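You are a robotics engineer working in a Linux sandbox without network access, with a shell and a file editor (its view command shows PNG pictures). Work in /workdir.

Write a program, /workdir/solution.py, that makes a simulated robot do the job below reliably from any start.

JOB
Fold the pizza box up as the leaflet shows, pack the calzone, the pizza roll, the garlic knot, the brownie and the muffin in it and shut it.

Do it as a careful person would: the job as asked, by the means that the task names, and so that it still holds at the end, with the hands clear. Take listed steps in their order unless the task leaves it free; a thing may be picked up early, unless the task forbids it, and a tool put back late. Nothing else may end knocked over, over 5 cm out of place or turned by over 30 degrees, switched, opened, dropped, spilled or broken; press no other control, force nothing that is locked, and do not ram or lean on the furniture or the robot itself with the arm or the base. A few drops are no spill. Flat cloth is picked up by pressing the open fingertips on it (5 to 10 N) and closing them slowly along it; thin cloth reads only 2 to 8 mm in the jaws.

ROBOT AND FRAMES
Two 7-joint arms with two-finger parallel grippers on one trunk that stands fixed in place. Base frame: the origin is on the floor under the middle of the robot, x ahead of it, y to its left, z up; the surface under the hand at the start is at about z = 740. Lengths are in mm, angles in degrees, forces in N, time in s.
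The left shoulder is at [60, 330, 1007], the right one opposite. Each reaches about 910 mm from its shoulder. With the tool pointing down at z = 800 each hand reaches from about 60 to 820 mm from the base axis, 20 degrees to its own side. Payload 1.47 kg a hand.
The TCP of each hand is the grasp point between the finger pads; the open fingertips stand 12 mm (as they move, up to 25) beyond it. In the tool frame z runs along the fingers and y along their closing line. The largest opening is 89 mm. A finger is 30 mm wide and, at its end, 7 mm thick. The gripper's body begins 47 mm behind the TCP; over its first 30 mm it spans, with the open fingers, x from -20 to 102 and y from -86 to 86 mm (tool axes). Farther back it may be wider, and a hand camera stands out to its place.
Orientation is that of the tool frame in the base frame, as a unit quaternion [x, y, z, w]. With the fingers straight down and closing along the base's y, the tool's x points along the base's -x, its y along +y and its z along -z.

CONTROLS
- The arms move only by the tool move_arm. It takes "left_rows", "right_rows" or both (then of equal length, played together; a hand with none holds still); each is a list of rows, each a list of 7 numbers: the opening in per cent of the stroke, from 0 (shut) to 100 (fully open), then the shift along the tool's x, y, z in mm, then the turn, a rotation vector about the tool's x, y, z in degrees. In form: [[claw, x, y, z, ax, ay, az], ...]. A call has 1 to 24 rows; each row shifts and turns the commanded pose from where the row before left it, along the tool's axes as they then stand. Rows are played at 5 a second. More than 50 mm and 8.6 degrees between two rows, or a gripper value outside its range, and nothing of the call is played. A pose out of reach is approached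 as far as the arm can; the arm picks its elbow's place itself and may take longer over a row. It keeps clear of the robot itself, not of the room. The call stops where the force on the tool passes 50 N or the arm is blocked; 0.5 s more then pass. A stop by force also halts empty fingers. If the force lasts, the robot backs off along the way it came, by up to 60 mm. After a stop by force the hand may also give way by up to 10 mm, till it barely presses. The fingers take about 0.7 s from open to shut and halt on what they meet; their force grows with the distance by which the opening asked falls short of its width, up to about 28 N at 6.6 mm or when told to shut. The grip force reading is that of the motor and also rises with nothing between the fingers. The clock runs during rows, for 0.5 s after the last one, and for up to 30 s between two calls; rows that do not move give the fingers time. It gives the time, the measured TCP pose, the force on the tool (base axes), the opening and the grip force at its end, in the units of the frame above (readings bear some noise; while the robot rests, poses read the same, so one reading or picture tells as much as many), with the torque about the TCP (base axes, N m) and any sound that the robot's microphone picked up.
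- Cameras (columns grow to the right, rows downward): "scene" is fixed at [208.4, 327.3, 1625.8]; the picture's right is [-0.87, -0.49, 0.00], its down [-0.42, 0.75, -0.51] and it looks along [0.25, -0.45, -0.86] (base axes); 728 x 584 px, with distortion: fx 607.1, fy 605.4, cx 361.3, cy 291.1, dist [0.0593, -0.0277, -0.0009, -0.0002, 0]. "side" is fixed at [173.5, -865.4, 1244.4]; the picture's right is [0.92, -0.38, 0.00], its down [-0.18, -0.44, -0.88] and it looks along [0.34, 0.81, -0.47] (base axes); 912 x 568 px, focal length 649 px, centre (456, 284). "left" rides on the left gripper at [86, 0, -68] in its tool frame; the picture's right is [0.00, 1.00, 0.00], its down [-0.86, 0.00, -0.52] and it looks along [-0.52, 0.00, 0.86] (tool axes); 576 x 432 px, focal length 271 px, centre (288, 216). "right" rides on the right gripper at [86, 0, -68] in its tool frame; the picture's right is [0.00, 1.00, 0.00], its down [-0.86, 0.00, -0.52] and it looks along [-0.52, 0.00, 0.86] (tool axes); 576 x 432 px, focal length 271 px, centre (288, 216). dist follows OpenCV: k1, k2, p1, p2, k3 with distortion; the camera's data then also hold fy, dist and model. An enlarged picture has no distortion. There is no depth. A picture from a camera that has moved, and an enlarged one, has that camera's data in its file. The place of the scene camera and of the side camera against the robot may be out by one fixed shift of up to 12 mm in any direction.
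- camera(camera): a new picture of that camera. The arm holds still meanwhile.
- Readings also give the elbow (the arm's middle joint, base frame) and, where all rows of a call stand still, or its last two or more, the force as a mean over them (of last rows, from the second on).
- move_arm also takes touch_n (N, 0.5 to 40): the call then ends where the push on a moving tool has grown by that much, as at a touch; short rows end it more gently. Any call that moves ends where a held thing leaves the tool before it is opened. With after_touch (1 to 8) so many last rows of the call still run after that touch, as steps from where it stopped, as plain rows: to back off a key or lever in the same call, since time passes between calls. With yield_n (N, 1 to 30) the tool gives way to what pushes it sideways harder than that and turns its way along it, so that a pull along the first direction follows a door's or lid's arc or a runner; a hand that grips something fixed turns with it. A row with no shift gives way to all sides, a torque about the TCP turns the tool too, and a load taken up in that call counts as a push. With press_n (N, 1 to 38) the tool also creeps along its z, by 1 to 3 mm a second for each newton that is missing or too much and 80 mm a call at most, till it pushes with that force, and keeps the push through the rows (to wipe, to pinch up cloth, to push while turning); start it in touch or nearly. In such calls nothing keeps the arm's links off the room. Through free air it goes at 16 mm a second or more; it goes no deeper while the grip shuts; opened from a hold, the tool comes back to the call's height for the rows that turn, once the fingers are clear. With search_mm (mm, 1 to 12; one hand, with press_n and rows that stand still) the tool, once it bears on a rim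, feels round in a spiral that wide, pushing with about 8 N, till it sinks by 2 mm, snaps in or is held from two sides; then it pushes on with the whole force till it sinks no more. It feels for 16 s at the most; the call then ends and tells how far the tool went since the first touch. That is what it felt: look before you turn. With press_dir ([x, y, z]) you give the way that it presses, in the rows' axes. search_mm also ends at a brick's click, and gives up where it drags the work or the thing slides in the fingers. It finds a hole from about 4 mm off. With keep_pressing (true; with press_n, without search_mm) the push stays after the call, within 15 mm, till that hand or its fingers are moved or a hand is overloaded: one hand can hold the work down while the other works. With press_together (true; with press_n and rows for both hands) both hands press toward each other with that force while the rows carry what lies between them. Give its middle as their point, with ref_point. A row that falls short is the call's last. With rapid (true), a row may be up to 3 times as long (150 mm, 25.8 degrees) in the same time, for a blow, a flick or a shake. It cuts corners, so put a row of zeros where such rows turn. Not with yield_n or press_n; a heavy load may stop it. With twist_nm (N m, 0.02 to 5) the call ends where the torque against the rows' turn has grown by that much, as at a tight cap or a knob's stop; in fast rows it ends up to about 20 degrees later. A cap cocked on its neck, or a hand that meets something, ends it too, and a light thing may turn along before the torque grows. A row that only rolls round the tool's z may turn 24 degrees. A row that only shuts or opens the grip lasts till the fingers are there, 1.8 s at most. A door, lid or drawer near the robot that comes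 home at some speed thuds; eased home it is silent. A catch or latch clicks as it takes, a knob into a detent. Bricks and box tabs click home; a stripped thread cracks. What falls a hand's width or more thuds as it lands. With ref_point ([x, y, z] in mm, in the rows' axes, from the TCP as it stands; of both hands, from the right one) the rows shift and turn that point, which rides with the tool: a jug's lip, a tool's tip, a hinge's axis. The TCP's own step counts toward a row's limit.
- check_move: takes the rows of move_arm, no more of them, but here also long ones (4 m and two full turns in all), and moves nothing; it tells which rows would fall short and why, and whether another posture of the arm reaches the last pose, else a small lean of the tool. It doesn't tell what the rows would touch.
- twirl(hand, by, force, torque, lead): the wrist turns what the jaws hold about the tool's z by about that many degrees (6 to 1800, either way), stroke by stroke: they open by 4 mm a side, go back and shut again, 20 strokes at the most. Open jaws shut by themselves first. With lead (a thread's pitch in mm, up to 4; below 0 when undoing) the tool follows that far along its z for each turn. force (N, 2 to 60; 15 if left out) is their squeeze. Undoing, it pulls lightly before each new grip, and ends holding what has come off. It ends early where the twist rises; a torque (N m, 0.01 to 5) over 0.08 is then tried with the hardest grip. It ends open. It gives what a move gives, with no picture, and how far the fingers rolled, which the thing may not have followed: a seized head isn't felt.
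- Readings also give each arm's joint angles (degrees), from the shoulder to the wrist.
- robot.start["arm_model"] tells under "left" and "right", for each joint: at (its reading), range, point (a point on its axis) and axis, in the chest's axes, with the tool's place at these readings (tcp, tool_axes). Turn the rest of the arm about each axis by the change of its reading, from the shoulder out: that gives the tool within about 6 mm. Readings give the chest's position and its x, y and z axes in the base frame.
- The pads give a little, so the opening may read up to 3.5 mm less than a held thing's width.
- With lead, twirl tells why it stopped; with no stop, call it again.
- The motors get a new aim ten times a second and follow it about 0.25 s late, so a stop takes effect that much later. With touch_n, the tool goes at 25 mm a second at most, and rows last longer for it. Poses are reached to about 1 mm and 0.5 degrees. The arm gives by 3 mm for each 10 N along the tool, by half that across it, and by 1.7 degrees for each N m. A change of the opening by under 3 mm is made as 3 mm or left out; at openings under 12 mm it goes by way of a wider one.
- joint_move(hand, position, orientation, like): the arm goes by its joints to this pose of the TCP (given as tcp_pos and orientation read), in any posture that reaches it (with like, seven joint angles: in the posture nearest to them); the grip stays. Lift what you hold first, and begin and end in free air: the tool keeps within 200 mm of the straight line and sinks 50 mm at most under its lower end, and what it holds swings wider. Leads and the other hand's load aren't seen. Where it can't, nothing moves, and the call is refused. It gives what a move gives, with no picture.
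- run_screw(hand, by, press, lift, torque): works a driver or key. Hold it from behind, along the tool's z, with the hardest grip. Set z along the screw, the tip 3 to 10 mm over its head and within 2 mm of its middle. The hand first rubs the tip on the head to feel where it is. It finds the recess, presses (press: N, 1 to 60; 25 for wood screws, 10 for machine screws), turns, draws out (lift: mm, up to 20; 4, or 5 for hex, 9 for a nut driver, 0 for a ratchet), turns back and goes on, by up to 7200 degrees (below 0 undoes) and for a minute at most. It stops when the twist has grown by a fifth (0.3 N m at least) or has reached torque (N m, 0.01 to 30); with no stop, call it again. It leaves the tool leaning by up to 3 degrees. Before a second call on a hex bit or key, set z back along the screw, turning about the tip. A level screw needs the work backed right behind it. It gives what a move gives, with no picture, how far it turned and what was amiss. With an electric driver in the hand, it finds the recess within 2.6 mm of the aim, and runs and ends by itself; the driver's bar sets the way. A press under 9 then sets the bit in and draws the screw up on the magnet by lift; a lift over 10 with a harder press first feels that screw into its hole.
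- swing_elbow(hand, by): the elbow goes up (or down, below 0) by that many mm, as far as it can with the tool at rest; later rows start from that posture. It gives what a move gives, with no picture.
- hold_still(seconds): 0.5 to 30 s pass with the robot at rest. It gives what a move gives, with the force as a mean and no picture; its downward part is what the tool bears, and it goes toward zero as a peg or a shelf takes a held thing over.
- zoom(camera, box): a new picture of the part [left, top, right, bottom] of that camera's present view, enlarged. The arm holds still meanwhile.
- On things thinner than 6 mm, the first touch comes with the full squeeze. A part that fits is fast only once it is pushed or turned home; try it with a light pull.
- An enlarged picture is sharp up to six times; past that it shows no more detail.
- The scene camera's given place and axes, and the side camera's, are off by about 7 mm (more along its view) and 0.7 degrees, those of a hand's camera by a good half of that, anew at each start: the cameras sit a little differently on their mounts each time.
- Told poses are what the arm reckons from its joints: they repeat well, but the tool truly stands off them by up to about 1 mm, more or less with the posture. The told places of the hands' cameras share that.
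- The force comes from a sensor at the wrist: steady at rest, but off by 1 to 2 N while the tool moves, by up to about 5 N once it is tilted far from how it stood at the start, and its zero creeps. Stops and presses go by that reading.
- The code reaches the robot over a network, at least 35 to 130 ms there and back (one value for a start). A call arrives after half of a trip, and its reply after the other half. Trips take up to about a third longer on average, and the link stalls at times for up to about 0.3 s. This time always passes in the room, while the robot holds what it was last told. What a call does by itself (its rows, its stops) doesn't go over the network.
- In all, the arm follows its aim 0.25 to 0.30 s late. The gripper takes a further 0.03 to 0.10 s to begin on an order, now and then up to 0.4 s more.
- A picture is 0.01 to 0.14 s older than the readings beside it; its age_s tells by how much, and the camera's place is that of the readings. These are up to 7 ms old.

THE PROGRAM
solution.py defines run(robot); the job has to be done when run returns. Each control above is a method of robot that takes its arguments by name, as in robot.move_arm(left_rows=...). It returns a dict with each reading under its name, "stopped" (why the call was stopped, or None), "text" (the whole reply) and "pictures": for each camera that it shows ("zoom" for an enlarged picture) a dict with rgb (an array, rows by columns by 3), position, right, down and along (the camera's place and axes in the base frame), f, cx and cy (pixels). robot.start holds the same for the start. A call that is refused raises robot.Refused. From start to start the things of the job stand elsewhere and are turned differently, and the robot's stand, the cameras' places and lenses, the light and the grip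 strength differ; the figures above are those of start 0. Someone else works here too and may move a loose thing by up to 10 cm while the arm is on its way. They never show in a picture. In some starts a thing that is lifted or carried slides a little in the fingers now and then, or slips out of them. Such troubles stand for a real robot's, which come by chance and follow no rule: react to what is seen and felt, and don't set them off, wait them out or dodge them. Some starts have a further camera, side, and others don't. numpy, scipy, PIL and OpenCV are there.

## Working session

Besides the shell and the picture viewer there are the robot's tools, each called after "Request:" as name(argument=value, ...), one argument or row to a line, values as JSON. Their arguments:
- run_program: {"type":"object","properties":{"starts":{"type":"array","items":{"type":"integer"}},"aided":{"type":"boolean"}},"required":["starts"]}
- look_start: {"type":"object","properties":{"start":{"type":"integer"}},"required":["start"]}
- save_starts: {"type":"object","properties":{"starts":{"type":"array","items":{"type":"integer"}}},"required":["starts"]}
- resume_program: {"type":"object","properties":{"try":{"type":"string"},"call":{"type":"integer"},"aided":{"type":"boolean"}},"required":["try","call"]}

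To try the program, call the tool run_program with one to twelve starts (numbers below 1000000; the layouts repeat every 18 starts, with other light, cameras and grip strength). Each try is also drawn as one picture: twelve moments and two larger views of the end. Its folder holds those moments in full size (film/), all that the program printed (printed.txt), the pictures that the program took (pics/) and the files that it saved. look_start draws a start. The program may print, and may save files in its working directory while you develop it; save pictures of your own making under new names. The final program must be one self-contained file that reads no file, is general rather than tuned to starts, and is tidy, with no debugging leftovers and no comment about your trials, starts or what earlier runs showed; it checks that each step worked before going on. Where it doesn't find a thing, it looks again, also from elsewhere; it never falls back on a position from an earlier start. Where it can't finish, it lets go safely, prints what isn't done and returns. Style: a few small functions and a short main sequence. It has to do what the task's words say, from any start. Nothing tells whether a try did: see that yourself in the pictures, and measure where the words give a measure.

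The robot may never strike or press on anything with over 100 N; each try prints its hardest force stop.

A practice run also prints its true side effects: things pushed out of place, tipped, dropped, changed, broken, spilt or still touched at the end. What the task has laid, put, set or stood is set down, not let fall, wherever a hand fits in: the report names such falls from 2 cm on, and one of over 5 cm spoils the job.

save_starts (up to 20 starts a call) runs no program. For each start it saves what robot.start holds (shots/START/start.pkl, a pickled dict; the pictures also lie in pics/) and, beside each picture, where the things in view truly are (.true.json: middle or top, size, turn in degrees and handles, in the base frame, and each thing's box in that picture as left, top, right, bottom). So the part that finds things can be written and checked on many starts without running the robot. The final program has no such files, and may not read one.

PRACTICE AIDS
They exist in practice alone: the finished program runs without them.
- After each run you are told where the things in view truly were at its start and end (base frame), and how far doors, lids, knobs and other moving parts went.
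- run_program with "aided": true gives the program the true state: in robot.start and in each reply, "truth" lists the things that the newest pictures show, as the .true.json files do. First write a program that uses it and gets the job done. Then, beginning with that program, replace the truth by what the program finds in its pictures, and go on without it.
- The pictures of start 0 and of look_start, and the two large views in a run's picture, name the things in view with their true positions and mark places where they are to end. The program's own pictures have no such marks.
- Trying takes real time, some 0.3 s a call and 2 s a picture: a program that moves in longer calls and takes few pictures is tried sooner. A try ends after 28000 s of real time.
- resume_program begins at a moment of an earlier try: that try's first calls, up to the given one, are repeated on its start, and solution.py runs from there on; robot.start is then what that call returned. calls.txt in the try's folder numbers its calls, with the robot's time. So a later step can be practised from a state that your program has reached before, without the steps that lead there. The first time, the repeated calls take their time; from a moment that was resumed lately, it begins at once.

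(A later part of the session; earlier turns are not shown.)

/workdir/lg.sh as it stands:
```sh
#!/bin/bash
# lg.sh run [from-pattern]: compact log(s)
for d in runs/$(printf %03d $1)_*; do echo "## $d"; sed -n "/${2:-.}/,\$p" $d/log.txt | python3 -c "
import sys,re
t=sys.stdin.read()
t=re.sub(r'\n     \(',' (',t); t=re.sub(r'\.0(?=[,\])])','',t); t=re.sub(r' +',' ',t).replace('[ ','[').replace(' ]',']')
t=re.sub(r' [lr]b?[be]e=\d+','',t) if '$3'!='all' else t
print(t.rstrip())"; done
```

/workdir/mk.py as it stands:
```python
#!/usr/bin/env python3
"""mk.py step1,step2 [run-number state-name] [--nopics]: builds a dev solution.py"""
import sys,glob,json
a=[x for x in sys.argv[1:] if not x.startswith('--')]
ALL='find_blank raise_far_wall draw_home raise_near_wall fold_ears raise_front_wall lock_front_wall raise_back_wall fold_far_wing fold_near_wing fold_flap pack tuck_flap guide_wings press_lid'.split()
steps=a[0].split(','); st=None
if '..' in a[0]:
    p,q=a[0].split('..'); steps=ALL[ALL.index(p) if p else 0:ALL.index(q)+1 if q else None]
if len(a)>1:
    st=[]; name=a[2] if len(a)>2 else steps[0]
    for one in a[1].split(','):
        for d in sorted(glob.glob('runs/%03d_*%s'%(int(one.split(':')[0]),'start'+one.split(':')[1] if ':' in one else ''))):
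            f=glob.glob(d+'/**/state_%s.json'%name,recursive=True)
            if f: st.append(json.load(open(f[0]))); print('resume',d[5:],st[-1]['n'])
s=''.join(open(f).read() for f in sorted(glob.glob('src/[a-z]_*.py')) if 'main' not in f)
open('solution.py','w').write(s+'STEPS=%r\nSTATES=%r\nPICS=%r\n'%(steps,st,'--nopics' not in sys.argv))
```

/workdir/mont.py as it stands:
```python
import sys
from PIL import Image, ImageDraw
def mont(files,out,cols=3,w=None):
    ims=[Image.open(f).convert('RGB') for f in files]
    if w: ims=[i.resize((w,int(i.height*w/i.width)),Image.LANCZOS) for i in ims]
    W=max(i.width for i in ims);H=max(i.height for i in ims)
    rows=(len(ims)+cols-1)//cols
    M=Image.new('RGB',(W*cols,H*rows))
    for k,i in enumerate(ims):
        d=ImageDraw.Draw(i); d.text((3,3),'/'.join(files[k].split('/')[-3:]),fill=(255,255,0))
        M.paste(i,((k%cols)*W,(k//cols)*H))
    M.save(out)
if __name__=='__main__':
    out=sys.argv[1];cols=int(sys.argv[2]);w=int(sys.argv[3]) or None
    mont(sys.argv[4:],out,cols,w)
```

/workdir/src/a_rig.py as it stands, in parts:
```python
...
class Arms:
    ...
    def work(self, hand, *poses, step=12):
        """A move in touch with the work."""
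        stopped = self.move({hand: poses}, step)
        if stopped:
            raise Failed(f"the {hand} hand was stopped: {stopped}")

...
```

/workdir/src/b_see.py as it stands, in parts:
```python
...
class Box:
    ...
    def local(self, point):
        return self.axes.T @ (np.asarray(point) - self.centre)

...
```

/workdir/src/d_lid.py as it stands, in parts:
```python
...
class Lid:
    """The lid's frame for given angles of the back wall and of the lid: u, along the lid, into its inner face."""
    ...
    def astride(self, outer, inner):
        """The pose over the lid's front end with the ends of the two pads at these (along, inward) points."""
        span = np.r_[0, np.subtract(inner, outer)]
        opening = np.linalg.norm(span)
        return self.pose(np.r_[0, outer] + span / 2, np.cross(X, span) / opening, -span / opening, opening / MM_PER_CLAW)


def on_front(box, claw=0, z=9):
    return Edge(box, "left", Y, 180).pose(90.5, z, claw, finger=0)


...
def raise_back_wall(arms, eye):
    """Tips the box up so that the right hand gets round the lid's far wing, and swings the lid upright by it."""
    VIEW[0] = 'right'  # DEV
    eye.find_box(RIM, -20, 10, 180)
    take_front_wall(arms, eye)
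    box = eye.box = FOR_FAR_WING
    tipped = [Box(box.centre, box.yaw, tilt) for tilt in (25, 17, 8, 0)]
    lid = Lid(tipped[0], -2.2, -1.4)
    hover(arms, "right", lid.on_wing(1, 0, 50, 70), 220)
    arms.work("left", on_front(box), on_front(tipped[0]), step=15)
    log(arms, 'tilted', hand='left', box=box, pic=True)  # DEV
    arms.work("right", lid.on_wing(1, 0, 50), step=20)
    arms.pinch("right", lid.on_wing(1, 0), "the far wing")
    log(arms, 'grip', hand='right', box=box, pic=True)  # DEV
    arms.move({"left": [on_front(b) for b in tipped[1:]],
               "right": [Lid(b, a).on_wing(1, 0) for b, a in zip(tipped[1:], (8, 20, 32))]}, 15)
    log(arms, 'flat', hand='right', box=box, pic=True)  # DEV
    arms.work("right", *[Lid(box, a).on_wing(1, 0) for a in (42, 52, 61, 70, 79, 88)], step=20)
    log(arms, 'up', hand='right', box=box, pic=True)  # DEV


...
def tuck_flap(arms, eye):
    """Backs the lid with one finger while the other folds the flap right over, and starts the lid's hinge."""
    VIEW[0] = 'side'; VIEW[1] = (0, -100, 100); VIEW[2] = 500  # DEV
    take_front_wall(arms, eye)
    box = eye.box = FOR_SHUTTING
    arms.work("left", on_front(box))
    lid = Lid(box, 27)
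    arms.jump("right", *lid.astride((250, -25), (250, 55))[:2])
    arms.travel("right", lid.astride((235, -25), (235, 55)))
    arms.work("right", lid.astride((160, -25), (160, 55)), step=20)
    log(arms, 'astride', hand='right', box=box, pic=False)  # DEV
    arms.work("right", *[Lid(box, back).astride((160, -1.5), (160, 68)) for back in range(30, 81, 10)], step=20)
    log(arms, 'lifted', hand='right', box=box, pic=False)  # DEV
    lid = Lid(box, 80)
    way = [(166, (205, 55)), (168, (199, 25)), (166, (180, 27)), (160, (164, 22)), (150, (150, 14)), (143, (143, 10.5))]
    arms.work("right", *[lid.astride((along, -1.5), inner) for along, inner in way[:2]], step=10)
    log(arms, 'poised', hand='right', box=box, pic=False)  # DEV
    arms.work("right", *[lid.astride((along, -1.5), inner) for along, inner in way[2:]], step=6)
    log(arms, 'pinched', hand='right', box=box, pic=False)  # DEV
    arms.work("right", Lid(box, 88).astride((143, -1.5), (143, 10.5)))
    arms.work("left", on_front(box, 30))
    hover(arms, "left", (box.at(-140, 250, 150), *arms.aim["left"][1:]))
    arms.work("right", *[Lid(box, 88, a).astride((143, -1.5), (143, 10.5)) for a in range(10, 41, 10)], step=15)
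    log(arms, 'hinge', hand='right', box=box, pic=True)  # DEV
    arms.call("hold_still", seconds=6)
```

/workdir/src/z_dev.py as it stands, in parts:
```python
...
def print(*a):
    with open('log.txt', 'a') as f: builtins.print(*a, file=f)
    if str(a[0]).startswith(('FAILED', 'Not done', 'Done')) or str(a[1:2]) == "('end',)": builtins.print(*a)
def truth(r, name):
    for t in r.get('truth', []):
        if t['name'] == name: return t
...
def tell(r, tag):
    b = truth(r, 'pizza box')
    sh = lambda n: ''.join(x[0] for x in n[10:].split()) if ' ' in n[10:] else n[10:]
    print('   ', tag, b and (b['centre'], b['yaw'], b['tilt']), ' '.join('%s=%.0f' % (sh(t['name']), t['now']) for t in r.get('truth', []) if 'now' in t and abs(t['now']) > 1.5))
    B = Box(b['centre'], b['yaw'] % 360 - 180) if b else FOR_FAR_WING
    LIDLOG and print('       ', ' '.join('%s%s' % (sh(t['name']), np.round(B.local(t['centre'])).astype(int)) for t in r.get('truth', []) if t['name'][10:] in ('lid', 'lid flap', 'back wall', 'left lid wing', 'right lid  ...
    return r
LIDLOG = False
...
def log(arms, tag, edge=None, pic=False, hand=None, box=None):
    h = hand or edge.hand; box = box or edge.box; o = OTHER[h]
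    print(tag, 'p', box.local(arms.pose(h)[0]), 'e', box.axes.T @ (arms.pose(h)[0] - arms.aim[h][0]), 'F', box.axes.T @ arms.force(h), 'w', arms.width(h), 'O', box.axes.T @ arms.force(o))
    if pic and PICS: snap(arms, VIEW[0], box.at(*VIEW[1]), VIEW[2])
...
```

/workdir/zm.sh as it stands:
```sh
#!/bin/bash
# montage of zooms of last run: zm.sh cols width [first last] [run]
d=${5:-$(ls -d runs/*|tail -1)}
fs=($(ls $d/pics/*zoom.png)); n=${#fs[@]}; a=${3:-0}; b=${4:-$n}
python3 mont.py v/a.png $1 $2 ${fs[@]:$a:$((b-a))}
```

```bash
cd /workdir && ./lg.sh 66 tuck_flap all | cut -c1-300; ./lg.sh 45 tuck_flap all | cut -c1-300
```

```text
## runs/066_start22
== tuck_flap call 260 t 467.7
astride p [0.4 -281.6 114.2] e [0.4 -0.1 0.3] F [-0.2 -0.1 0.1] w 80.4 O [0.4 -0.7 0.1]
lifted p [1.2 -100. 226.8] e [1.2 -0.3 1.4] F [0.1 -0.9 0.] w 70.0 O [0.4 0.1 0.1]
poised p [0.2 -142.7 239.8] e [0.2 -0.5 1.1] F [-0.1 -0.6 0.3] w 40.4 O [-1. 1. 1.]
pinched p [1.3 -126. 213.2] e [1.3 0.2 3.] F [1.2 -0.9 4.] w 12.8 O [0.4 0.8 -0.2]
hinge p [-0.1 11.5 175.9] e [-0.1 -0. 1.7] F [-0.4 -0.5 1.7] w 13.2 O [0.1 -0.1 -0.2] ([441, -75, 741], 177, 0) lf=152 lid=65 rlw=57 llw=57 wt=82 iw=97 fw=89 rs=89 ls=89
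 after ([441, -76, 741], 177, 0) lf=152 lid=66 rlw=57 llw=57 wt=82 iw=97 fw=89 rs=89 ls=89
== guide_wings call 276 t 500.6
holds p [-110.3 -17.7 157.3] e [0.3 -1.2 1.2] F [1.8 -2.8 1.4] w 32.9 O [-1.1 1.5 0.7] ([441, -75, 741], 177, 0) lf=152 rlw=57 lid=66 llw=57 rs=89 wt=82 rbe=87 iw=97 fw=89
free p [-111.5 -17.3 155.7] e [-1. -0.7 -0.4] F [-0. -1.2 -0.3] w 31.9 O [0.5 -0.2 0.5] ([441, -76, 741], 176, 0) lf=89 rlw=57 lid=70 rs=89 rbe=87 llw=57 wt=82 iw=97 fw=89
beside p [144.9 -11.7 142.5] e [-0.1 -0.3 0.6] F [0. -0.2 0.3] w 0.0 O [-0.1 -0.8 -0.4] ([441, -76, 741], 176, 0) rlw=57 llw=57 lf=89 lid=69 ls=89 rs=89 rbe=87 lbe=87 wt=82
in p [116. -17.8 145.4] e [14.9 -6.3 3.5] F [24.7 -0.7 0.1] w 0.0 O [-27.2 3. 12.2] ([441, -78, 743], 176, 1) llw=67 rlw=67 lf=89 lid=70 ls=92 rs=92 lbe=89 rbe=89 wt=82
arc p [122.1 2.2 114.8] e [21. -8.8 8.8] F [30.7 -3.2 4.2] w 0.0 O [-34.1 0. 21.8] ([442, -77, 741], 177, 0) rlw=54 llw=54 ls=92 rs=92 lf=89 lid=86 rbe=89 lbe=89 wt=82
STOPPED stopped in row 5 (left hand): the held thing left the tool; the commanded pose is now the measured one
arc p [115. 17.4 93.9] e [14. -1.6 18.7] F [14.1 -3.2 26.7] w 0.0 O [-10.5 -0.1 9.2] ([432, -66, 741], 176, 0) rlw=17 llw=19 rs=92 ls=92 lid=98 lf=88 rbe=89 wt=82 iw=97
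out p [121.6 18.7 91.3] e [3.5 -0.3 16.1] F [-4. -8. 29.4] w 0.0 O [1.9 -1.7 4.5] ([432, -65, 742], 176, 0) rlw=16 llw=18 rs=92 ls=92 lid=98 lf=88 rbe=89 wt=82 lbe=89
STOPPED stopped in row 1 (left hand): the held thing left the tool; the commanded pose is now the measured one
free p [-100.3 12.6 130.2] e [-0.1 -0.4 0.2] F [-0.4 -1.1 -0.4] w 35.2 O [0. -0.3 0.1] ([431, -65, 741], 176, 0) rlw=34 rs=92 lf=88 lid=94 llw=34 rbe=88 wt=82 iw=97 fw=89
 after ([431, -65, 741], 176, 0) rlw=34 rs=92 lf=88 lid=94 llw=34 rbe=88 wt=82 iw=97 fw=89
== press_lid call 298 t 529.8
press p [2.7 48.5 98.] e [2.7 -1.5 13.6] F [-3.7 4.5 21.2] w 0.0 O [-0.1 -0.1 0.1] ([532, -66, 741], 152, 0) rlw=-5 rs=90 lid=107 llw=-5 lf=88 rbe=88 wt=82 iw=97 fw=89
press p [4.4 45.1 95.8] e [4.4 -4.9 27.4] F [-9.8 8.6 44.4] w 0.0 O [-0.1 -0.3 0.3] ([532, -66, 741], 152, 0) rlw=-7 rs=90 lid=107 rbe=87 llw=-8 lf=88 wt=82 iw=97 bw=57
free p [-0.6 50.2 151.2] e [-0.6 0.2 1.2] F [0.3 -0.6 0.] w 0.0 O [0. -0.3 0.3] ([529, -63, 741], 153, 0) rlw=9 llw=7 lf=88 lid=92 rs=88 rbe=86 lbe=86 ls=89 wt=82
free p [-0.5 50. 150.8] e [-0.5 0. 0.8] F [0.3 -0.5 0.3] w 0.0 O [-0.1 -0.2 0.2] ([529, -63, 741], 153, 0) rlw=9 llw=7 lf=88 lid=92 rs=88 rbe=86 lbe=86 ls=89 wt=82
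 after ([529, -63, 741], 153, 0) rlw=9 llw=7 lf=88 lid=92 rs=88 rbe=86 lbe=86 ls=89 wt=82
== end call 309 t 556.8
## runs/045_start16
sed: can't read runs/045_start16/log.txt: No such file or directory
```

```bash
cd /workdir && ls runs/045_start16 runs/04[3-7]*; grep -n "" runs/045_start16/printed.txt | sed -n '/tuck_flap/,$p' | cut -c1-260 | head -70
```

```text
runs/043_start16:
calls.txt
film
film.png
pics
printed.txt
solution.py
state_guide_wings.json
state_tuck_flap.json

runs/044_start16:
calls.txt
film
film.png
pics
printed.txt
solution.py
state_guide_wings.json
state_why.json

runs/045_start16:
calls.txt
film
film.png
pics
printed.txt
solution.py
state_end.json
state_guide_wings.json
state_press_lid.json
state_tuck_flap.json

runs/045_start16:
calls.txt
film
film.png
pics
printed.txt
solution.py
state_end.json
state_guide_wings.json
state_press_lid.json
state_tuck_flap.json

runs/046_start13:
calls.txt
film
film.png
log.txt
pics
printed.txt
solution.py
state_raise_far_wall.json
state_ready.json

runs/046_start4:
calls.txt
film
film.png
log.txt
pics
printed.txt
solution.py
state_raise_far_wall.json
state_ready.json

runs/046_start8:
calls.txt
film
film.png
log.txt
pics
printed.txt
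solution.py
state_raise_far_wall.json
state_ready.json

runs/046_start9:
calls.txt
film
film.png
log.txt
pics
printed.txt
solution.py
state_raise_far_wall.json
state_ready.json

runs/047_start13:
calls.txt
film
film.png
log.txt
pics
printed.txt
solution.py
state_fold_back_ears.json
state_fold_front_ears.json
state_raise_far_wall.json
state_raise_front_wall.json
state_raise_near_wall.json
state_ready.json
state_roll_front_wall.json

runs/047_start4:
calls.txt
film
film.png
log.txt
pics
printed.txt
solution.py
state_raise_far_wall.json
state_raise_near_wall.json
state_ready.json

runs/047_start8:
calls.txt
film
film.png
log.txt
pics
printed.txt
solution.py
state_raise_far_wall.json
state_raise_near_wall.json
state_ready.json
1:== tuck_flap call 281 t 378.1
2:astride p [   0.3 -281.9  114.1] e [ 0.3 -0.4  0.2] F [-1.2  0.4  0.4] w 79.6 O [-1.3 -0.5  3.7] Rel [  -7. -620. 1004.]
3:lifted p [  1.6 -99.7 226.1] e [1.6 0.1 0.7] F [-0.2 -0.   0.5] w 69.5 O [ 0.5 -0.6  1.8] Rel [ 119. -500. 1244.]
4:poised p [   1.  -142.5  239.4] e [ 1.  -0.3  0.7] F [-1.1 -0.1 -0.2] w 41.2 O [-1.3  0.3  4.5] Rel [  52. -623. 1059.]
5:STOPPED stopped in row 10 (right hand): the held thing left the tool; the commanded pose is now the measured one
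6:pinched p [   0.7 -126.4  211.9] e [ 0.7 -0.2  1.7] F [-0.6 -0.9  3.9] w 12.3 O [-0.7  0.1  1.6] Rel [ 107. -517. 1234.]
7:hinge p [  0.8  12.4 175.2] e [0.8 0.8 1. ] F [0.5 1.  2.4] w 12.3 O [-0.2 -0.6  1. ] Rel [ 255. -268. 1223.]
8:     ([441.0, -66.0, 741.0], 177.0, 0) lf=166 lid=34 llw=60 rlw=60 wt=78 iw=101 ls=88 rs=89
9:        lf[  0   1 175] lid[ -1 -43 118] llw[ 93 -29 112] rlw[-94 -29 112]
10:== guide_wings call 299 t 410.8
11:STOPPED stopped in row 5 (right hand): the held thing left the tool; the commanded pose is now the measured one
12:holds p [-110.6  -16.8  156.6] e [ 0.  -0.3  0.5] F [ 0.3 -0.7  1. ] w 32.9 O [-0.5 -0.7  0.5] Rel [ 255. -270. 1224.]
13:     ([445.0, -66.0, 741.0], -179.0, 0) lf=168 rlw=50 lid=34 llw=60 rs=88 wt=78 rbe=90 iw=101 fw=90
14:        lf[  0   2 175] rlw[-96 -30 113] lid[  0 -42 118] llw[ 93 -29 112]
15:free p [-110.7  -17.   156.7] e [-0.1 -0.5  0.6] F [ 0.1 -1.2  1.5] w 32.9 O [-0.2 -0.2  0.5] Rel [ 227. -301. 1251.]
16:     ([445.0, -65.0, 741.0], -179.0, 0) lf=102 rlw=50 lid=33 rs=88 llw=60 rbe=90 wt=78 iw=101 bw=91
17:        lf[  0  17 180] rlw[-95 -31 114] lid[  0 -44 119] llw[ 93 -31 113] bw[  0 -94  23]
18:beside p [145.  -11.3 142. ] e [-0.1  0.1  0.1] F [-0.3  0.5  0.6] w 0.0 O [-0.7 -0.7  1.6] Rel [ 311. -404. 1149.]
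19:     ([448.0, -62.0, 741.0], 180.0, 0) rlw=50 llw=60 lid=30 lf=102 ls=88 rs=88 lbe=90 rbe=90 lfe=90
20:        rlw[-95 -35 117] llw[ 93 -35 116] lid[  0 -48 121] lf[  0  10 185]
21:in p [104.6 -13.1 142.4] e [ 3.6 -1.7  0.5] F [6.9 0.2 0.5] w 0.0 O [-6.6  0.1  2.2] Rel [ 288. -428. 1171.]
22:     ([444.0, -56.0, 742.0], 175.0, 0) llw=104 rlw=95 lid=30 lf=102 ls=88 rs=88 lbe=90 rbe=90 bw=90
23:        llw[ 79 -34 117] rlw[-84 -33 116] lid[ -1 -49 122] lf[ -2   9 187] bw[ -1 -94  24]
24:arc p [104.9   9.5 107.4] e [ 3.9 -1.5  1.4] F [5.9 0.7 0.5] w 0.0 O [-5.8  0.7  3.2] Rel [ 303. -416. 1156.]
25:     ([442.0, -59.0, 741.0], 175.0, 0) llw=105 rlw=96 ls=88 lid=53 rs=88 lf=102 rbe=90 lbe=90 lfe=90
26:        llw[ 80 -11  87] rlw[-83  -9  86] lid[  0 -22  98] lf[  1  56 135]
27:arc p [104.2  17.   75.9] e [ 3.1 -2.1  0.7] F [5.1 0.3 0.5] w 0.0 O [-5.3 -0.4  3.1] Rel [ 313. -413. 1140.]
28:     ([442.0, -61.0, 742.0], 174.0, 0) llw=105 rlw=96 ls=88 rs=88 lid=70 lfe=90 rbe=90 lbe=90 lf=102
29:        llw[80 -2 60] rlw[-83  -2  60] lid[ -1 -10  75] lf[-1 76 87]
30:out p [117.6  18.8  74.8] e [-0.5 -0.2 -0.4] F [-0.6  0.3  0.7] w 0.0 O [0.3 0.  0.7] Rel [ 320. -404. 1132.]
31:     ([440.0, -60.0, 741.0], 175.0, 0) rlw=86 llw=86 ls=88 rs=88 lid=70 lfe=90 rbe=90 rfe=90 lbe=90
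32:        rlw[-85   0  60] llw[86 -3 60] lid[  0 -10  75]
33:free p [-100.2   13.6  129.9] e [-0.   0.6 -0.1] F [0.1 0.1 0.6] w 36.5 O [-0.5  0.4  0.6] Rel [ 287. -434. 1169.]
34:     ([440.0, -60.0, 741.0], 175.0, 0) rlw=86 rs=88 lid=70 lf=102 rbe=90 rfe=90 llw=86 wt=78 bw=91
35:        rlw[-85   0  60] lid[  0 -10  75] lf[ 0 76 88] llw[86 -3 60] bw[ -1 -93  23]
36:== press_lid call 320 t 436.2
37:press p [ 0.2 50.3 85.3] e [0.2 0.3 0.9] F [0.6 0.2 3. ] w 0.0 O [-0.5  0.4  0.5] Rel [ 287. -434. 1169.]
38:     ([440.0, -60.0, 741.0], 175.0, 0) lf=102 wt=78 lid=84 iw=101 fw=90 rfe=90 lfe=90 rlw=87 llw=87
39:        lf[ 1 81 45] lid[ 0 -5 53] rlw[-85   1  37] llw[85 -2 37]
40:press p [ 0.7 50.3 70. ] e [0.7 0.3 1.6] F [-0.   0.5  4.1] w 0.0 O [-0.4  0.3  0.5] Rel [ 287. -434. 1169.]
41:     ([440.0, -60.0, 741.0], 175.0, 0) wt=78 lf=102 iw=101 lid=90 fw=90 lfe=90 rfe=90 llw=87 rlw=87
42:        lf[ 1 80 27] lid[ 0 -5 44] llw[86 -3 28] rlw[-85  -1  28]
43:free p [  0.5  50.3 151.2] e [0.5 0.3 1.2] F [-0.1 -0.3  1.1] w 0.0 O [-0.5  0.3  0.5] Rel [ 287. -434. 1169.]
44:     ([440.0, -60.0, 741.0], 175.0, 0) wt=78 lid=90 lf=102 iw=101 fw=90 rfe=90 lfe=90 rlw=87 llw=87
45:        lid[ 0 -5 44] lf[ 1 80 26] rlw[-85  -1  27] llw[86 -3 27]
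46:free p [  0.2  50.5 150.5] e [0.2 0.5 0.5] F [-0.1 -0.5  1. ] w 0.0 O [-0.7  0.3  0.5] Rel [ 287. -434. 1169.]
47:     ([440.0, -60.0, 741.0], 175.0, 0) wt=78 lid=90 lf=102 iw=101 fw=90 rfe=90 lfe=90 rlw=87 llw=87
48:        lid[ 0 -5 44] lf[ 1 80 26] rlw[-85  -1  27] llw[86 -3 27]
49:== end call 331 t 462.8
```

```bash
cd /workdir && ./lg.sh 63 raise_back all | cut -c1-260; ls -d runs/03[5-9]* runs/04[0-2]*; grep -h -A12 "== raise_back_wall" runs/04[0-2]*/printed.txt runs/03[89]*/printed.txt | cut -c1-200 | tail -30
```

```text
## runs/063_start22
== raise_back_wall call 148 t 252.4
 find [428.4 -163.7 -5.2] share 0.67 ('err', array([-1.6, -2.7, -0.2]))
tilted p [-0.2 104.5 31.2] e [-0.2 -0.6 -1.2] F [0.4 -0.4 -0.4] w 9.2 O [-0.5 0.1 0.1] ([410, -86, 780], -175, 24) iw=93 fw=89 wt=87 rfe=90 lfe=90 rs=89 ls=89
grip p [114.2 -269.4 157.5] e [0.3 -0.6 -0.8] F [-0.7 0.7 0.1] w 2.9 O [0.2 -0.9 -0.3] ([410, -87, 781], -175, 24) iw=93 fw=89 wt=87 rfe=90 lfe=90 rs=89 ls=89
flat p [113.9 -271.9 111.1] e [0.1 -1.5 -0.6] F [0.2 -2. 0.3] w 2.9 O [-0.7 2.8 1.6] ([410, -95, 744], -175, 1) iw=94 fw=91 wt=87 rfe=90 lfe=90 rs=89 ls=89
up p [114.1 -103.1 209.2] e [0.3 -1.9 -0.1] F [0.8 -2.4 0.3] w 3.6 O [-0.7 2.2 0.9] ([411, -95, 742], -175, 0) iw=94 fw=90 wt=87 rfe=90 lfe=90 rs=89 ls=89
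 after ([411, -95, 742], -175, 0) iw=94 fw=90 wt=87 rfe=90 lfe=90 rs=89 ls=89 lid=14
== fold_far_wing call 163 t 274.4
rolled p [77. -73.7 210.3] e [0.1 -0.8 0.] F [2.2 -2.2 0.5] w 3.1 O [-1.9 1.8 1.3] ([410, -96, 742], -175, 0) iw=94 fw=90 wt=87 lfe=90 rfe=90 llw=105 lid=11 ls=89 rs=89
back p [98.8 -242.2 149.7] e [-0.4 -0. 0.2] F [0.5 0.6 0.6] w 3.1 O [-0.5 -0.5 0.4] ([410, -96, 742], -175, 0) iw=94 fw=90 wt=86 lfe=90 rfe=90 llw=61 lid=8 ls=89 rs=89
free p [112. -286.7 214.4] e [-0.9 0.6 -0.6] F [-0.1 -0.1 0.3] w 22.1 O [0.3 -0.3 0.2] ([410, -96, 742], -175, 0) iw=94 fw=90 wt=86 lfe=90 rfe=90 ls=89 rs=89 llw=61
 after ([411, -96, 742], -175, 0) iw=94 fw=90 wt=86 lfe=90 rfe=90 ls=89 rs=89 llw=61
== fold_near_wing call 172 t 292.1
before p [-142.9 -319.4 177.2] e [-0.4 0.4 -0.7] F [0.1 0.3 0.3] w 71.2 O [-0.1 -0.2 0.3] ([446, -106, 742], -164, 0) iw=94 fw=90 wt=86 lfe=90 rfe=90 ls=89 rs=89
grip p [-114.1 -258.3 128.9] e [-0.3 -0.4 -0.6] F [-0.1 -0.4 0.3] w 3.1 O [0.1 0.3 0.3] ([446, -106, 742], -164, 0) iw=94 fw=90 wt=86 lfe=90 rfe=90 ls=89 rs=89
rolled p [-77.1 -145.4 204.7] e [-0.2 0.2 -0.2] F [-0.6 -1.2 -0.3] w 3.1 O [0.5 0.5 2.3] ([445, -106, 742], -164, 0) iw=94 fw=90 wt=86 rfe=90 lfe=90 rlw=104 lid=7 rs=89
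back p [-98.9 -241.5 149.4] e [0.3 0.7 -0.1] F [0.4 0.5 -0.2] w 2.9 O [-0.1 -0.5 0.9] ([446, -106, 741], -164, 0) iw=94 fw=90 wt=86 rfe=90 lfe=90 rlw=60 lid=5 rs=89
free p [-112.3 -287.4 214.] e [0.7 -0.2 -1.] F [0. -0.3 0.3] w 22.1 O [-1. 0.4 2.8] ([446, -106, 742], -164, 0) iw=94 fw=90 wt=86 rfe=90 lfe=90 rs=89 ls=89 rlw=60
 after ([446, -106, 742], -164, 0) iw=94 fw=90 wt=86 rfe=90 lfe=90 rs=89 ls=89 rlw=60
== fold_flap call 188 t 319.3
before p [-0.1 -349.9 200.7] e [-0.1 -0.6 -0.3] F [-0.1 -0.1 0.3] w 71.2 O [-0.4 0.2 2.] ([446, -106, 742], -164, 0) iw=94 fw=90 wt=86 rfe=90 lfe=90 rs=89 ls=89
grip p [0. -299.6 161.4] e [0. -0.4 -0.4] F [-0. -0.1 0.3] w 3.1 O [-0.2 -0.5 1.3] ([446, -106, 742], -164, 0) iw=94 fw=90 wt=86 rfe=90 lfe=90 lid=6 rs=89 ls=89
bent p [0.2 -280.2 86.9] e [0.2 -0.6 0.3] F [0.5 -2. 1.7] w 3.1 O [-0.3 1.6 3.1] ([446, -105, 741], -164, 0) iw=94 fw=90 wt=86 lf=118 rfe=90 lfe=90 lid=6 rlw=60 llw=61
free p [0.2 -243.6 223.6] e [0.2 -0.2 -0.2] F [0.4 -0.6 0.4] w 26.8 O [0.2 -0.6 1.2] ([446, -106, 742], -164, 0) iw=94 fw=90 wt=86 rfe=90 lfe=90 lf=65 rs=89 ls=89 lid=7
 after ([446, -106, 742], -164, 0) iw=94 fw=90 wt=86 rfe=90 lfe=90 lf=65 rs=89 ls=89 lid=7
== end call 201 t 338.5
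runs/035_start16
runs/036_start16
runs/037_start16
runs/038_start16
runs/039_start16
runs/040_start16
runs/041_start16
runs/042_start16
```

```bash
cd /workdir && python3 - <<'E'
import re
p='src/z_dev.py'; s=open(p).read()
s=s.replace("""    LIDLOG and print(""","""    l = truth(r, 'pizza box lid') or truth(r, 'pizza box: lid') or next((t for t in r.get('truth', []) if t['name'][10:] == 'lid'), None)
    if l and b:
        c = B.local(l['centre']); a = np.radians(l['now'])
        print('        bw~%.0f lid %.0f' % (np.degrees(np.arctan2(c[2] - 1.5, -(c[1] + 94)) - np.arctan2(89 * np.sin(a), 43 + 89 * np.cos(a))), l['now']))
    LIDLOG and print(""")
s=s.replace("l = truth(r, 'pizza box lid') or truth(r, 'pizza box: lid') or next","l = next")
open(p,'w').write(s)
p='src/d_lid.py'; s=open(p).read()
s=s.replace("pic=False)  # DEV","pic=True)  # DEV")
s=s.replace("""    arms.work("right", *[Lid(box, back).astride((160, -1.5), (160, 68)) for back in range(30, 81, 10)], step=20)
""","""    arms.work("right", *[Lid(box, back).astride((160, -1.5), (160, 68)) for back in range(30, 51, 10)], step=20)  # DEV
    log(arms, 'half', hand='right', box=box, pic=True)  # DEV
    arms.work("right", *[Lid(box, back).astride((160, -1.5), (160, 68)) for back in range(60, 81, 10)], step=20)
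""")
s=s.replace("""    arms.work("right", *[lid.astride((along, -1.5), inner) for along, inner in way[2:]], step=6)
""","""    for along, inner in way[2:]:
        arms.work("right", lid.astride((along, -1.5), inner), step=6)
        log(arms, 'tuck', hand='right', box=box, pic=True)  # DEV
""")
open(p,'w').write(s)
E
./mk.py tuck_flap 66 tuck_flap
```

```text
resume 066_start22 260
```

Request:
resume_program(
  try="066_start22",
  call=260,
  aided=true,
)

```text
start 22: the program ran to its end; ended at 506 s after 30 calls; force stops 0; side effects: pizza box lid is still touched; pizza box flap is still touched; picture: runs/067_start22/film.png
truly, at the start (base frame, mm): pizza box middle [351.0, -175.0, 741.0], turned -179.0 degrees; calzone middle [315.0, 192.0, 764.0], turned -89.0 degrees; pizza box inside top [351.0, -176.0, 743.0], turned -179.0 degrees; pizza roll middle [417.0, 196.0, 763.0], turned -89.0 degrees; garlic knot middle [519.0, 197.0, 763.0], turned -89.0 degrees; brownie middle [367.0, 123.0, 763.0], turned -89.0 degrees; muffin middle [469.0, 125.0, 766.0], turned -89.0 degrees; pizza box left front ear middle [459.0, -54.0, 741.0], turned to -0.0 degrees (shut 90.0, open 0.0); pizza box left side middle [462.0, -172.0, 741.0], turned to 0.0 degrees (shut 90.0, open 0.0); pizza box front wall middle [349.0, -59.0, 741.0], turned to -0.0 degrees (shut 90.0, open 0.0); pizza box wall top middle [348.0, -34.0, 741.0], turned to 0.0 degrees (shut 90.0, open 0.0); pizza box inner wall middle [348.0, -9.0, 741.0], turned to 0.0 degrees (shut 90.0, open 0.0); pizza box right front ear middle [238.0, -59.0, 741.0], turned to -0.0 degrees (shut 90.0, open 0.0); bread board middle [417.0, 160.0, 746.0], turned -89.0 degrees; pizza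 box left back ear middle [464.0, -287.0, 741.0], turned to 0.0 degrees (shut 90.0, open 0.0); pizza box right side middle [240.0, -177.0, 741.0], turned to 0.0 degrees (shut 90.0, open 0.0)
truly, at the end (base frame, mm): pizza box middle [442.0, -72.0, 741.0], turned 177.0 degrees; calzone middle [439.0, -75.0, 755.0], turned -94.0 degrees; pizza box inside top [442.0, -74.0, 743.0], turned 177.0 degrees; pizza roll middle [390.0, -115.0, 754.0], turned -93.0 degrees; garlic knot middle [486.0, -120.0, 754.0], turned -93.0 degrees; brownie middle [396.0, -33.0, 754.0], turned -94.0 degrees; muffin middle [491.0, -39.0, 757.0], turned -93.0 degrees; pizza box lid flap middle [442.0, -67.0, 910.0], turned to 164.3 degrees (shut 90.0, open 0.0); pizza box lid middle [440.0, -115.0, 856.0], turned to 40.7 degrees (shut 90.0, open 0.0); pizza box right lid wing middle [348.0, -96.0, 849.0], turned to 59.8 degrees (shut 90.0, open 0.0); pizza box left lid wing middle [533.0, -107.0, 849.0], turned to 60.3 degrees (shut 90.0, open 0.0); pizza box wall top middle [447.0, 19.0, 785.0], turned to 81.7 degrees (shut 90.0, open 0.0); pizza box inner wall middle [447.0, 15.0, 764.0], turned to 97.2 degrees (shut 90.0, open 0.0); pizza box front wall middle [447.0, 22.0, 763.0], turned to 89.4 degrees (shut 90.0, open 0.0); pizza box right side middle [353.0, -67.0, 763.0], turned to 88.7 degrees (shut 90.0, open 0.0); pizza box left side middle [531.0, -77.0, 763.0], turned to 88.6 degrees (shut 90.0, open 0.0)
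truly, parts that move: pizza box left front ear turns from 90 (shut) to 0 (open) degrees: -0 at the start, -0 to 89.6 on the way, 89.5 at the end; pizza box left side turns from 90 (shut) to 0 (open) degrees: 0 at the start, 0 to 88.7 on the way, 88.6 at the end; pizza box front wall turns from 90 (shut) to 0 (open) degrees: -0 at the start, -0 to 89.6 on the way, 89.4 at the end; pizza box wall top turns from 90 (shut) to 0 (open) degrees: 0 at the start, 0 to 85.4 on the way, 81.7 at the end; pizza box inner wall turns from 90 (shut) to 0 (open) degrees: 0 at the start, 0 to 97.2 on the way, 97.2 at the end; pizza box right front ear turns from 90 (shut) to 0 (open) degrees: -0 at the start, -0 to -0 on the way, -0 at the end; pizza box left back ear turns from 90 (shut) to 0 (open) degrees: 0 at the start, 0 to 87.6 on the way, 87.6 at the end; pizza box right side turns from 90 (shut) to 0 (open) degrees: 0 at the start, 0 to 88.8 on the way, 88.7 at the end
== end call 290 t 505.9
```

```bash
cd /workdir && ./lg.sh 67 | sed 's/ (\[4[^)]*)//; s/ [rl]s=[0-9]*//g; s/ [a-z]*w=[0-9]*//g; s/ wt=[0-9]*//;s/ [lr]fe=[0-9]*//g' | cut -c1-200; ./zm.sh 5 320 >/dev/null
```

```text
## runs/067_start22
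state 260 [445.3803759687356, -109.04558735198485, 15.767217171460121]
== tuck_flap call 260 t 469.0
astride p [-0.1 -281.3 113.7] e [-0.1 0.2 -0.2] F [-0.1 -0. 0.] w 80.4 O [0. -0.4 0.] lf=65 lid=6
 bw~21 lid 6
half p [-0.3 -210.5 191.9] e [-0.3 0.4 -0.7] F [-0.1 -0.5 -0.1] w 70.0 O [0.3 -0.7 -0.3] lf=65 lid=12
 bw~40 lid 12
lifted p [0.2 -100.2 225.1] e [0.2 -0.5 -0.3] F [0.3 -0.9 0.3] w 70.0 O [0. -0.1 0.1] lf=65 lid=16
 bw~67 lid 16
poised p [-0.7 -141.8 238.4] e [-0.7 0.4 -0.3] F [-0.3 -0.6 -0.2] w 40.8 O [0.2 0.4 0.] lf=65 lid=16
 bw~67 lid 16
tuck p [-0.1 -133.5 236.1] e [-0.1 -0.2 0.] F [-0.4 -0.7 1.] w 31.9 O [0.1 -0.1 0.1] lf=83 lid=17
 bw~67 lid 17
tuck p [-0.1 -127.7 230.3] e [-0.1 0.2 1.7] F [0.3 -1.1 3.2] w 24.0 O [0.2 -0.2 0.] lf=114 lid=21
 bw~63 lid 21
tuck p [0.4 -126.1 219.6] e [0.4 -0.3 2.3] F [0.4 -1.3 5.] w 15.1 O [0.3 0.6 -0.3] lf=149 lid=26
 bw~59 lid 26
STOPPED stopped in row 2 (right hand): the held thing left the tool; the commanded pose is now the measured one
tuck p [0.6 -126.5 211.7] e [0.6 -0.3 1.5] F [-0.1 -1.3 4.] w 12.4 O [0.2 0. -0.1] lf=162 lid=22
 bw~63 lid 22
pinched p [0.6 -126.5 211.7] e [0.6 -0.3 1.5] F [-0.1 -1.3 4.] w 12.4 O [0.2 0. -0.1] lf=162 lid=22
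 bw~63 lid 22
hinge p [0.3 12.3 174.3] e [0.3 0.8 0.1] F [-0.2 0.8 3.] w 12.4 O [0.1 -0.1 -0.1] lf=164 lid=41
 bw~86 lid 41
 after lf=164 lid=41
 bw~86 lid 41
== end call 290 t 505.9
```

View /workdir/v/a.png

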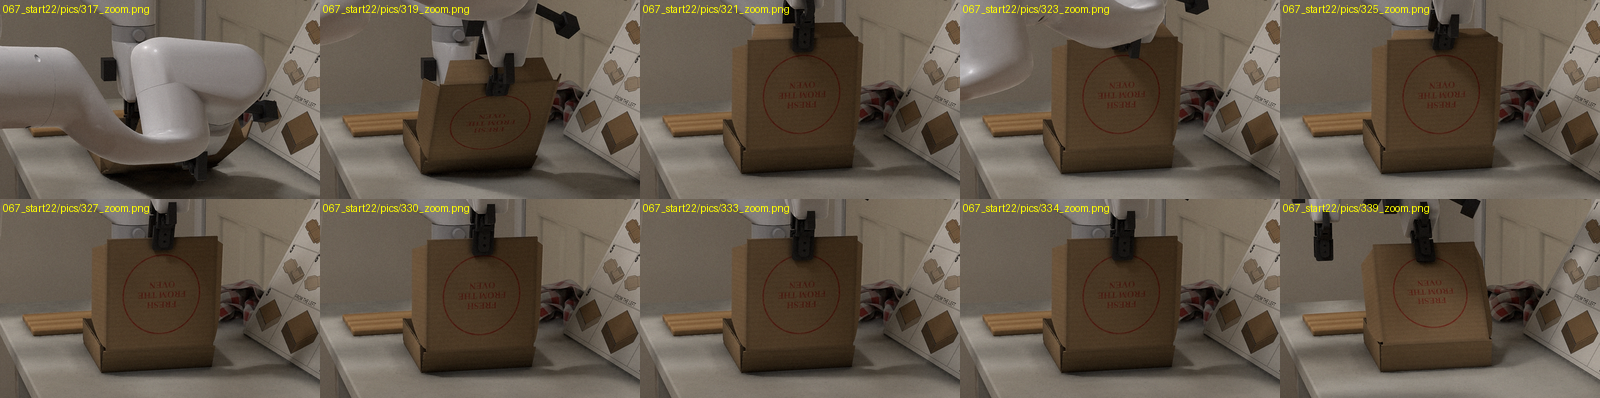

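```bash
cd /workdir && python3 - <<'E'
p='src/d_lid.py'; s=open(p).read()
i=s.index("    arms.work(\"right\", *[Lid(box, back).astride((160, -1.5), (160, 68)) for back in range(30, 51, 10)]")
j=s.index("    arms.work(\"left\", on_front(box, 30))\n")
s=s[:i]+'''    arms.work("right", *[Lid(box, back).astride((160, -1.5), (160, 68)) for back in (30, 40, 48)], step=20)
    log(arms, 'lifted', hand='right', box=box, pic=True)  # DEV
    lid = Lid(box, 48)
    way = [(166, (205, 55)), (168, (199, 25)), (166, (180, 27)), (160, (164, 22)), (150, (150, 14)), (143, (143, 10.5))]
    arms.work("right", *[lid.astride((along, -1.5), inner) for along, inner in way[:2]], step=10)
    log(arms, 'poised', hand='right', box=box, pic=True)  # DEV
    for along, inner in way[2:]:
        arms.work("right", lid.astride((along, -1.5), inner), step=6)
        log(arms, 'tuck', hand='right', box=box, pic=True)  # DEV
    arms.work("right", *[Lid(box, back).astride((143, -1.5), (143, 10.5)) for back in range(58, 89, 10)], step=20)
    log(arms, 'upright', hand='right', box=box, pic=True)  # DEV
'''+s[j:]
s=s.replace("""Lid(box, 88, a).astride((143, -1.5), (143, 10.5))""","""Lid(box, 88, a).astride((144.5, -1.5), (144.5, 10.5))""")
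open(p,'w').write(s)
E
cat > lg2.sh <<'E'
#!/bin/bash
./lg.sh "$@" | sed 's/ [rl]s=[0-9]*//g; s/ [if]w=[0-9]*//g; s/ wt=[0-9]*//;s/ [lr]fe=[0-9]*//g' | cut -c1-220
E
chmod +x lg2.sh; ./mk.py tuck_flap..press_lid 66 tuck_flap
```

```text
resume 066_start22 260
```

Request:
resume_program(
  try="066_start22",
  call=260,
  aided=true,
)

```text
start 22: the program ran to its end; ended at 558 s after 60 calls; force stops 0; side effects: none; picture: runs/068_start22/film.png
truly, at the start (base frame, mm): pizza box middle [351.0, -175.0, 741.0], turned -179.0 degrees; calzone middle [315.0, 192.0, 764.0], turned -89.0 degrees; pizza box inside top [351.0, -176.0, 743.0], turned -179.0 degrees; pizza roll middle [417.0, 196.0, 763.0], turned -89.0 degrees; garlic knot middle [519.0, 197.0, 763.0], turned -89.0 degrees; brownie middle [367.0, 123.0, 763.0], turned -89.0 degrees; muffin middle [469.0, 125.0, 766.0], turned -89.0 degrees; pizza box left front ear middle [459.0, -54.0, 741.0], turned to -0.0 degrees (shut 90.0, open 0.0); pizza box left side middle [462.0, -172.0, 741.0], turned to 0.0 degrees (shut 90.0, open 0.0); pizza box front wall middle [349.0, -59.0, 741.0], turned to -0.0 degrees (shut 90.0, open 0.0); pizza box wall top middle [348.0, -34.0, 741.0], turned to 0.0 degrees (shut 90.0, open 0.0); pizza box inner wall middle [348.0, -9.0, 741.0], turned to 0.0 degrees (shut 90.0, open 0.0); pizza box right front ear middle [238.0, -59.0, 741.0], turned to -0.0 degrees (shut 90.0, open 0.0); bread board middle [417.0, 160.0, 746.0], turned -89.0 degrees; pizza box left back ear middle [464.0, -287.0, 741.0], turned to 0.0 degrees (shut 90.0, open 0.0); pizza box right side middle [240.0, -177.0, 741.0], turned to 0.0 degrees (shut 90.0, open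 0.0)
truly, at the end (base frame, mm): pizza box middle [468.0, -49.0, 741.0], turned 170.0 degrees; calzone middle [464.0, -52.0, 755.0], turned -101.0 degrees; pizza box inside top [468.0, -50.0, 743.0], turned 170.0 degrees; pizza roll middle [411.0, -85.0, 754.0], turned -100.0 degrees; garlic knot middle [506.0, -102.0, 754.0], turned -101.0 degrees; brownie middle [427.0, -5.0, 754.0], turned -101.0 degrees; muffin middle [521.0, -23.0, 757.0], turned -100.0 degrees; pizza box left lid wing middle [536.0, -192.0, 861.0], turned to 60.8 degrees (shut 90.0, open 0.0); pizza box wall top middle [485.0, 41.0, 785.0], turned to 81.7 degrees (shut 90.0, open 0.0); pizza box right side middle [380.0, -32.0, 763.0], turned to 88.6 degrees (shut 90.0, open 0.0); pizza box lid flap middle [443.0, -187.0, 944.0], turned to 97.7 degrees (shut 90.0, open 0.0); pizza box inner wall middle [484.0, 37.0, 764.0], turned to 97.2 degrees (shut 90.0, open 0.0); pizza box front wall middle [485.0, 44.0, 763.0], turned to 89.4 degrees (shut 90.0, open 0.0); pizza box lid middle [442.0, -189.0, 856.0], turned to 41.9 degrees (shut 90.0, open 0.0); pizza box right lid wing middle [353.0, -159.0, 861.0], turned to 60.0 degrees (shut 90.0, open 0.0); pizza box left back ear middle [515.0, -152.0, 763.0], turned to 83.7 degrees (shut 90.0, open 0.0)
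truly, parts that move: pizza box left front ear turns from 90 (shut) to 0 (open) degrees: -0 at the start, -0 to -0 on the way, -0 at the end; pizza box left side turns from 90 (shut) to 0 (open) degrees: 0 at the start, 0 to 88.7 on the way, 88.6 at the end; pizza box front wall turns from 90 (shut) to 0 (open) degrees: -0 at the start, -0 to 89.6 on the way, 89.4 at the end; pizza box wall top turns from 90 (shut) to 0 (open) degrees: 0 at the start, 0 to 83.7 on the way, 81.7 at the end; pizza box inner wall turns from 90 (shut) to 0 (open) degrees: 0 at the start, 0 to 97.2 on the way, 97.2 at the end; pizza box right front ear turns from 90 (shut) to 0 (open) degrees: -0 at the start, -0 to -0 on the way, -0 at the end; pizza box left back ear turns from 90 (shut) to 0 (open) degrees: 0 at the start, 0 to 88.5 on the way, 83.7 at the end; pizza box right side turns from 90 (shut) to 0 (open) degrees: 0 at the start, 0 to 88.8 on the way, 88.6 at the end
== end call 320 t 557.4
```

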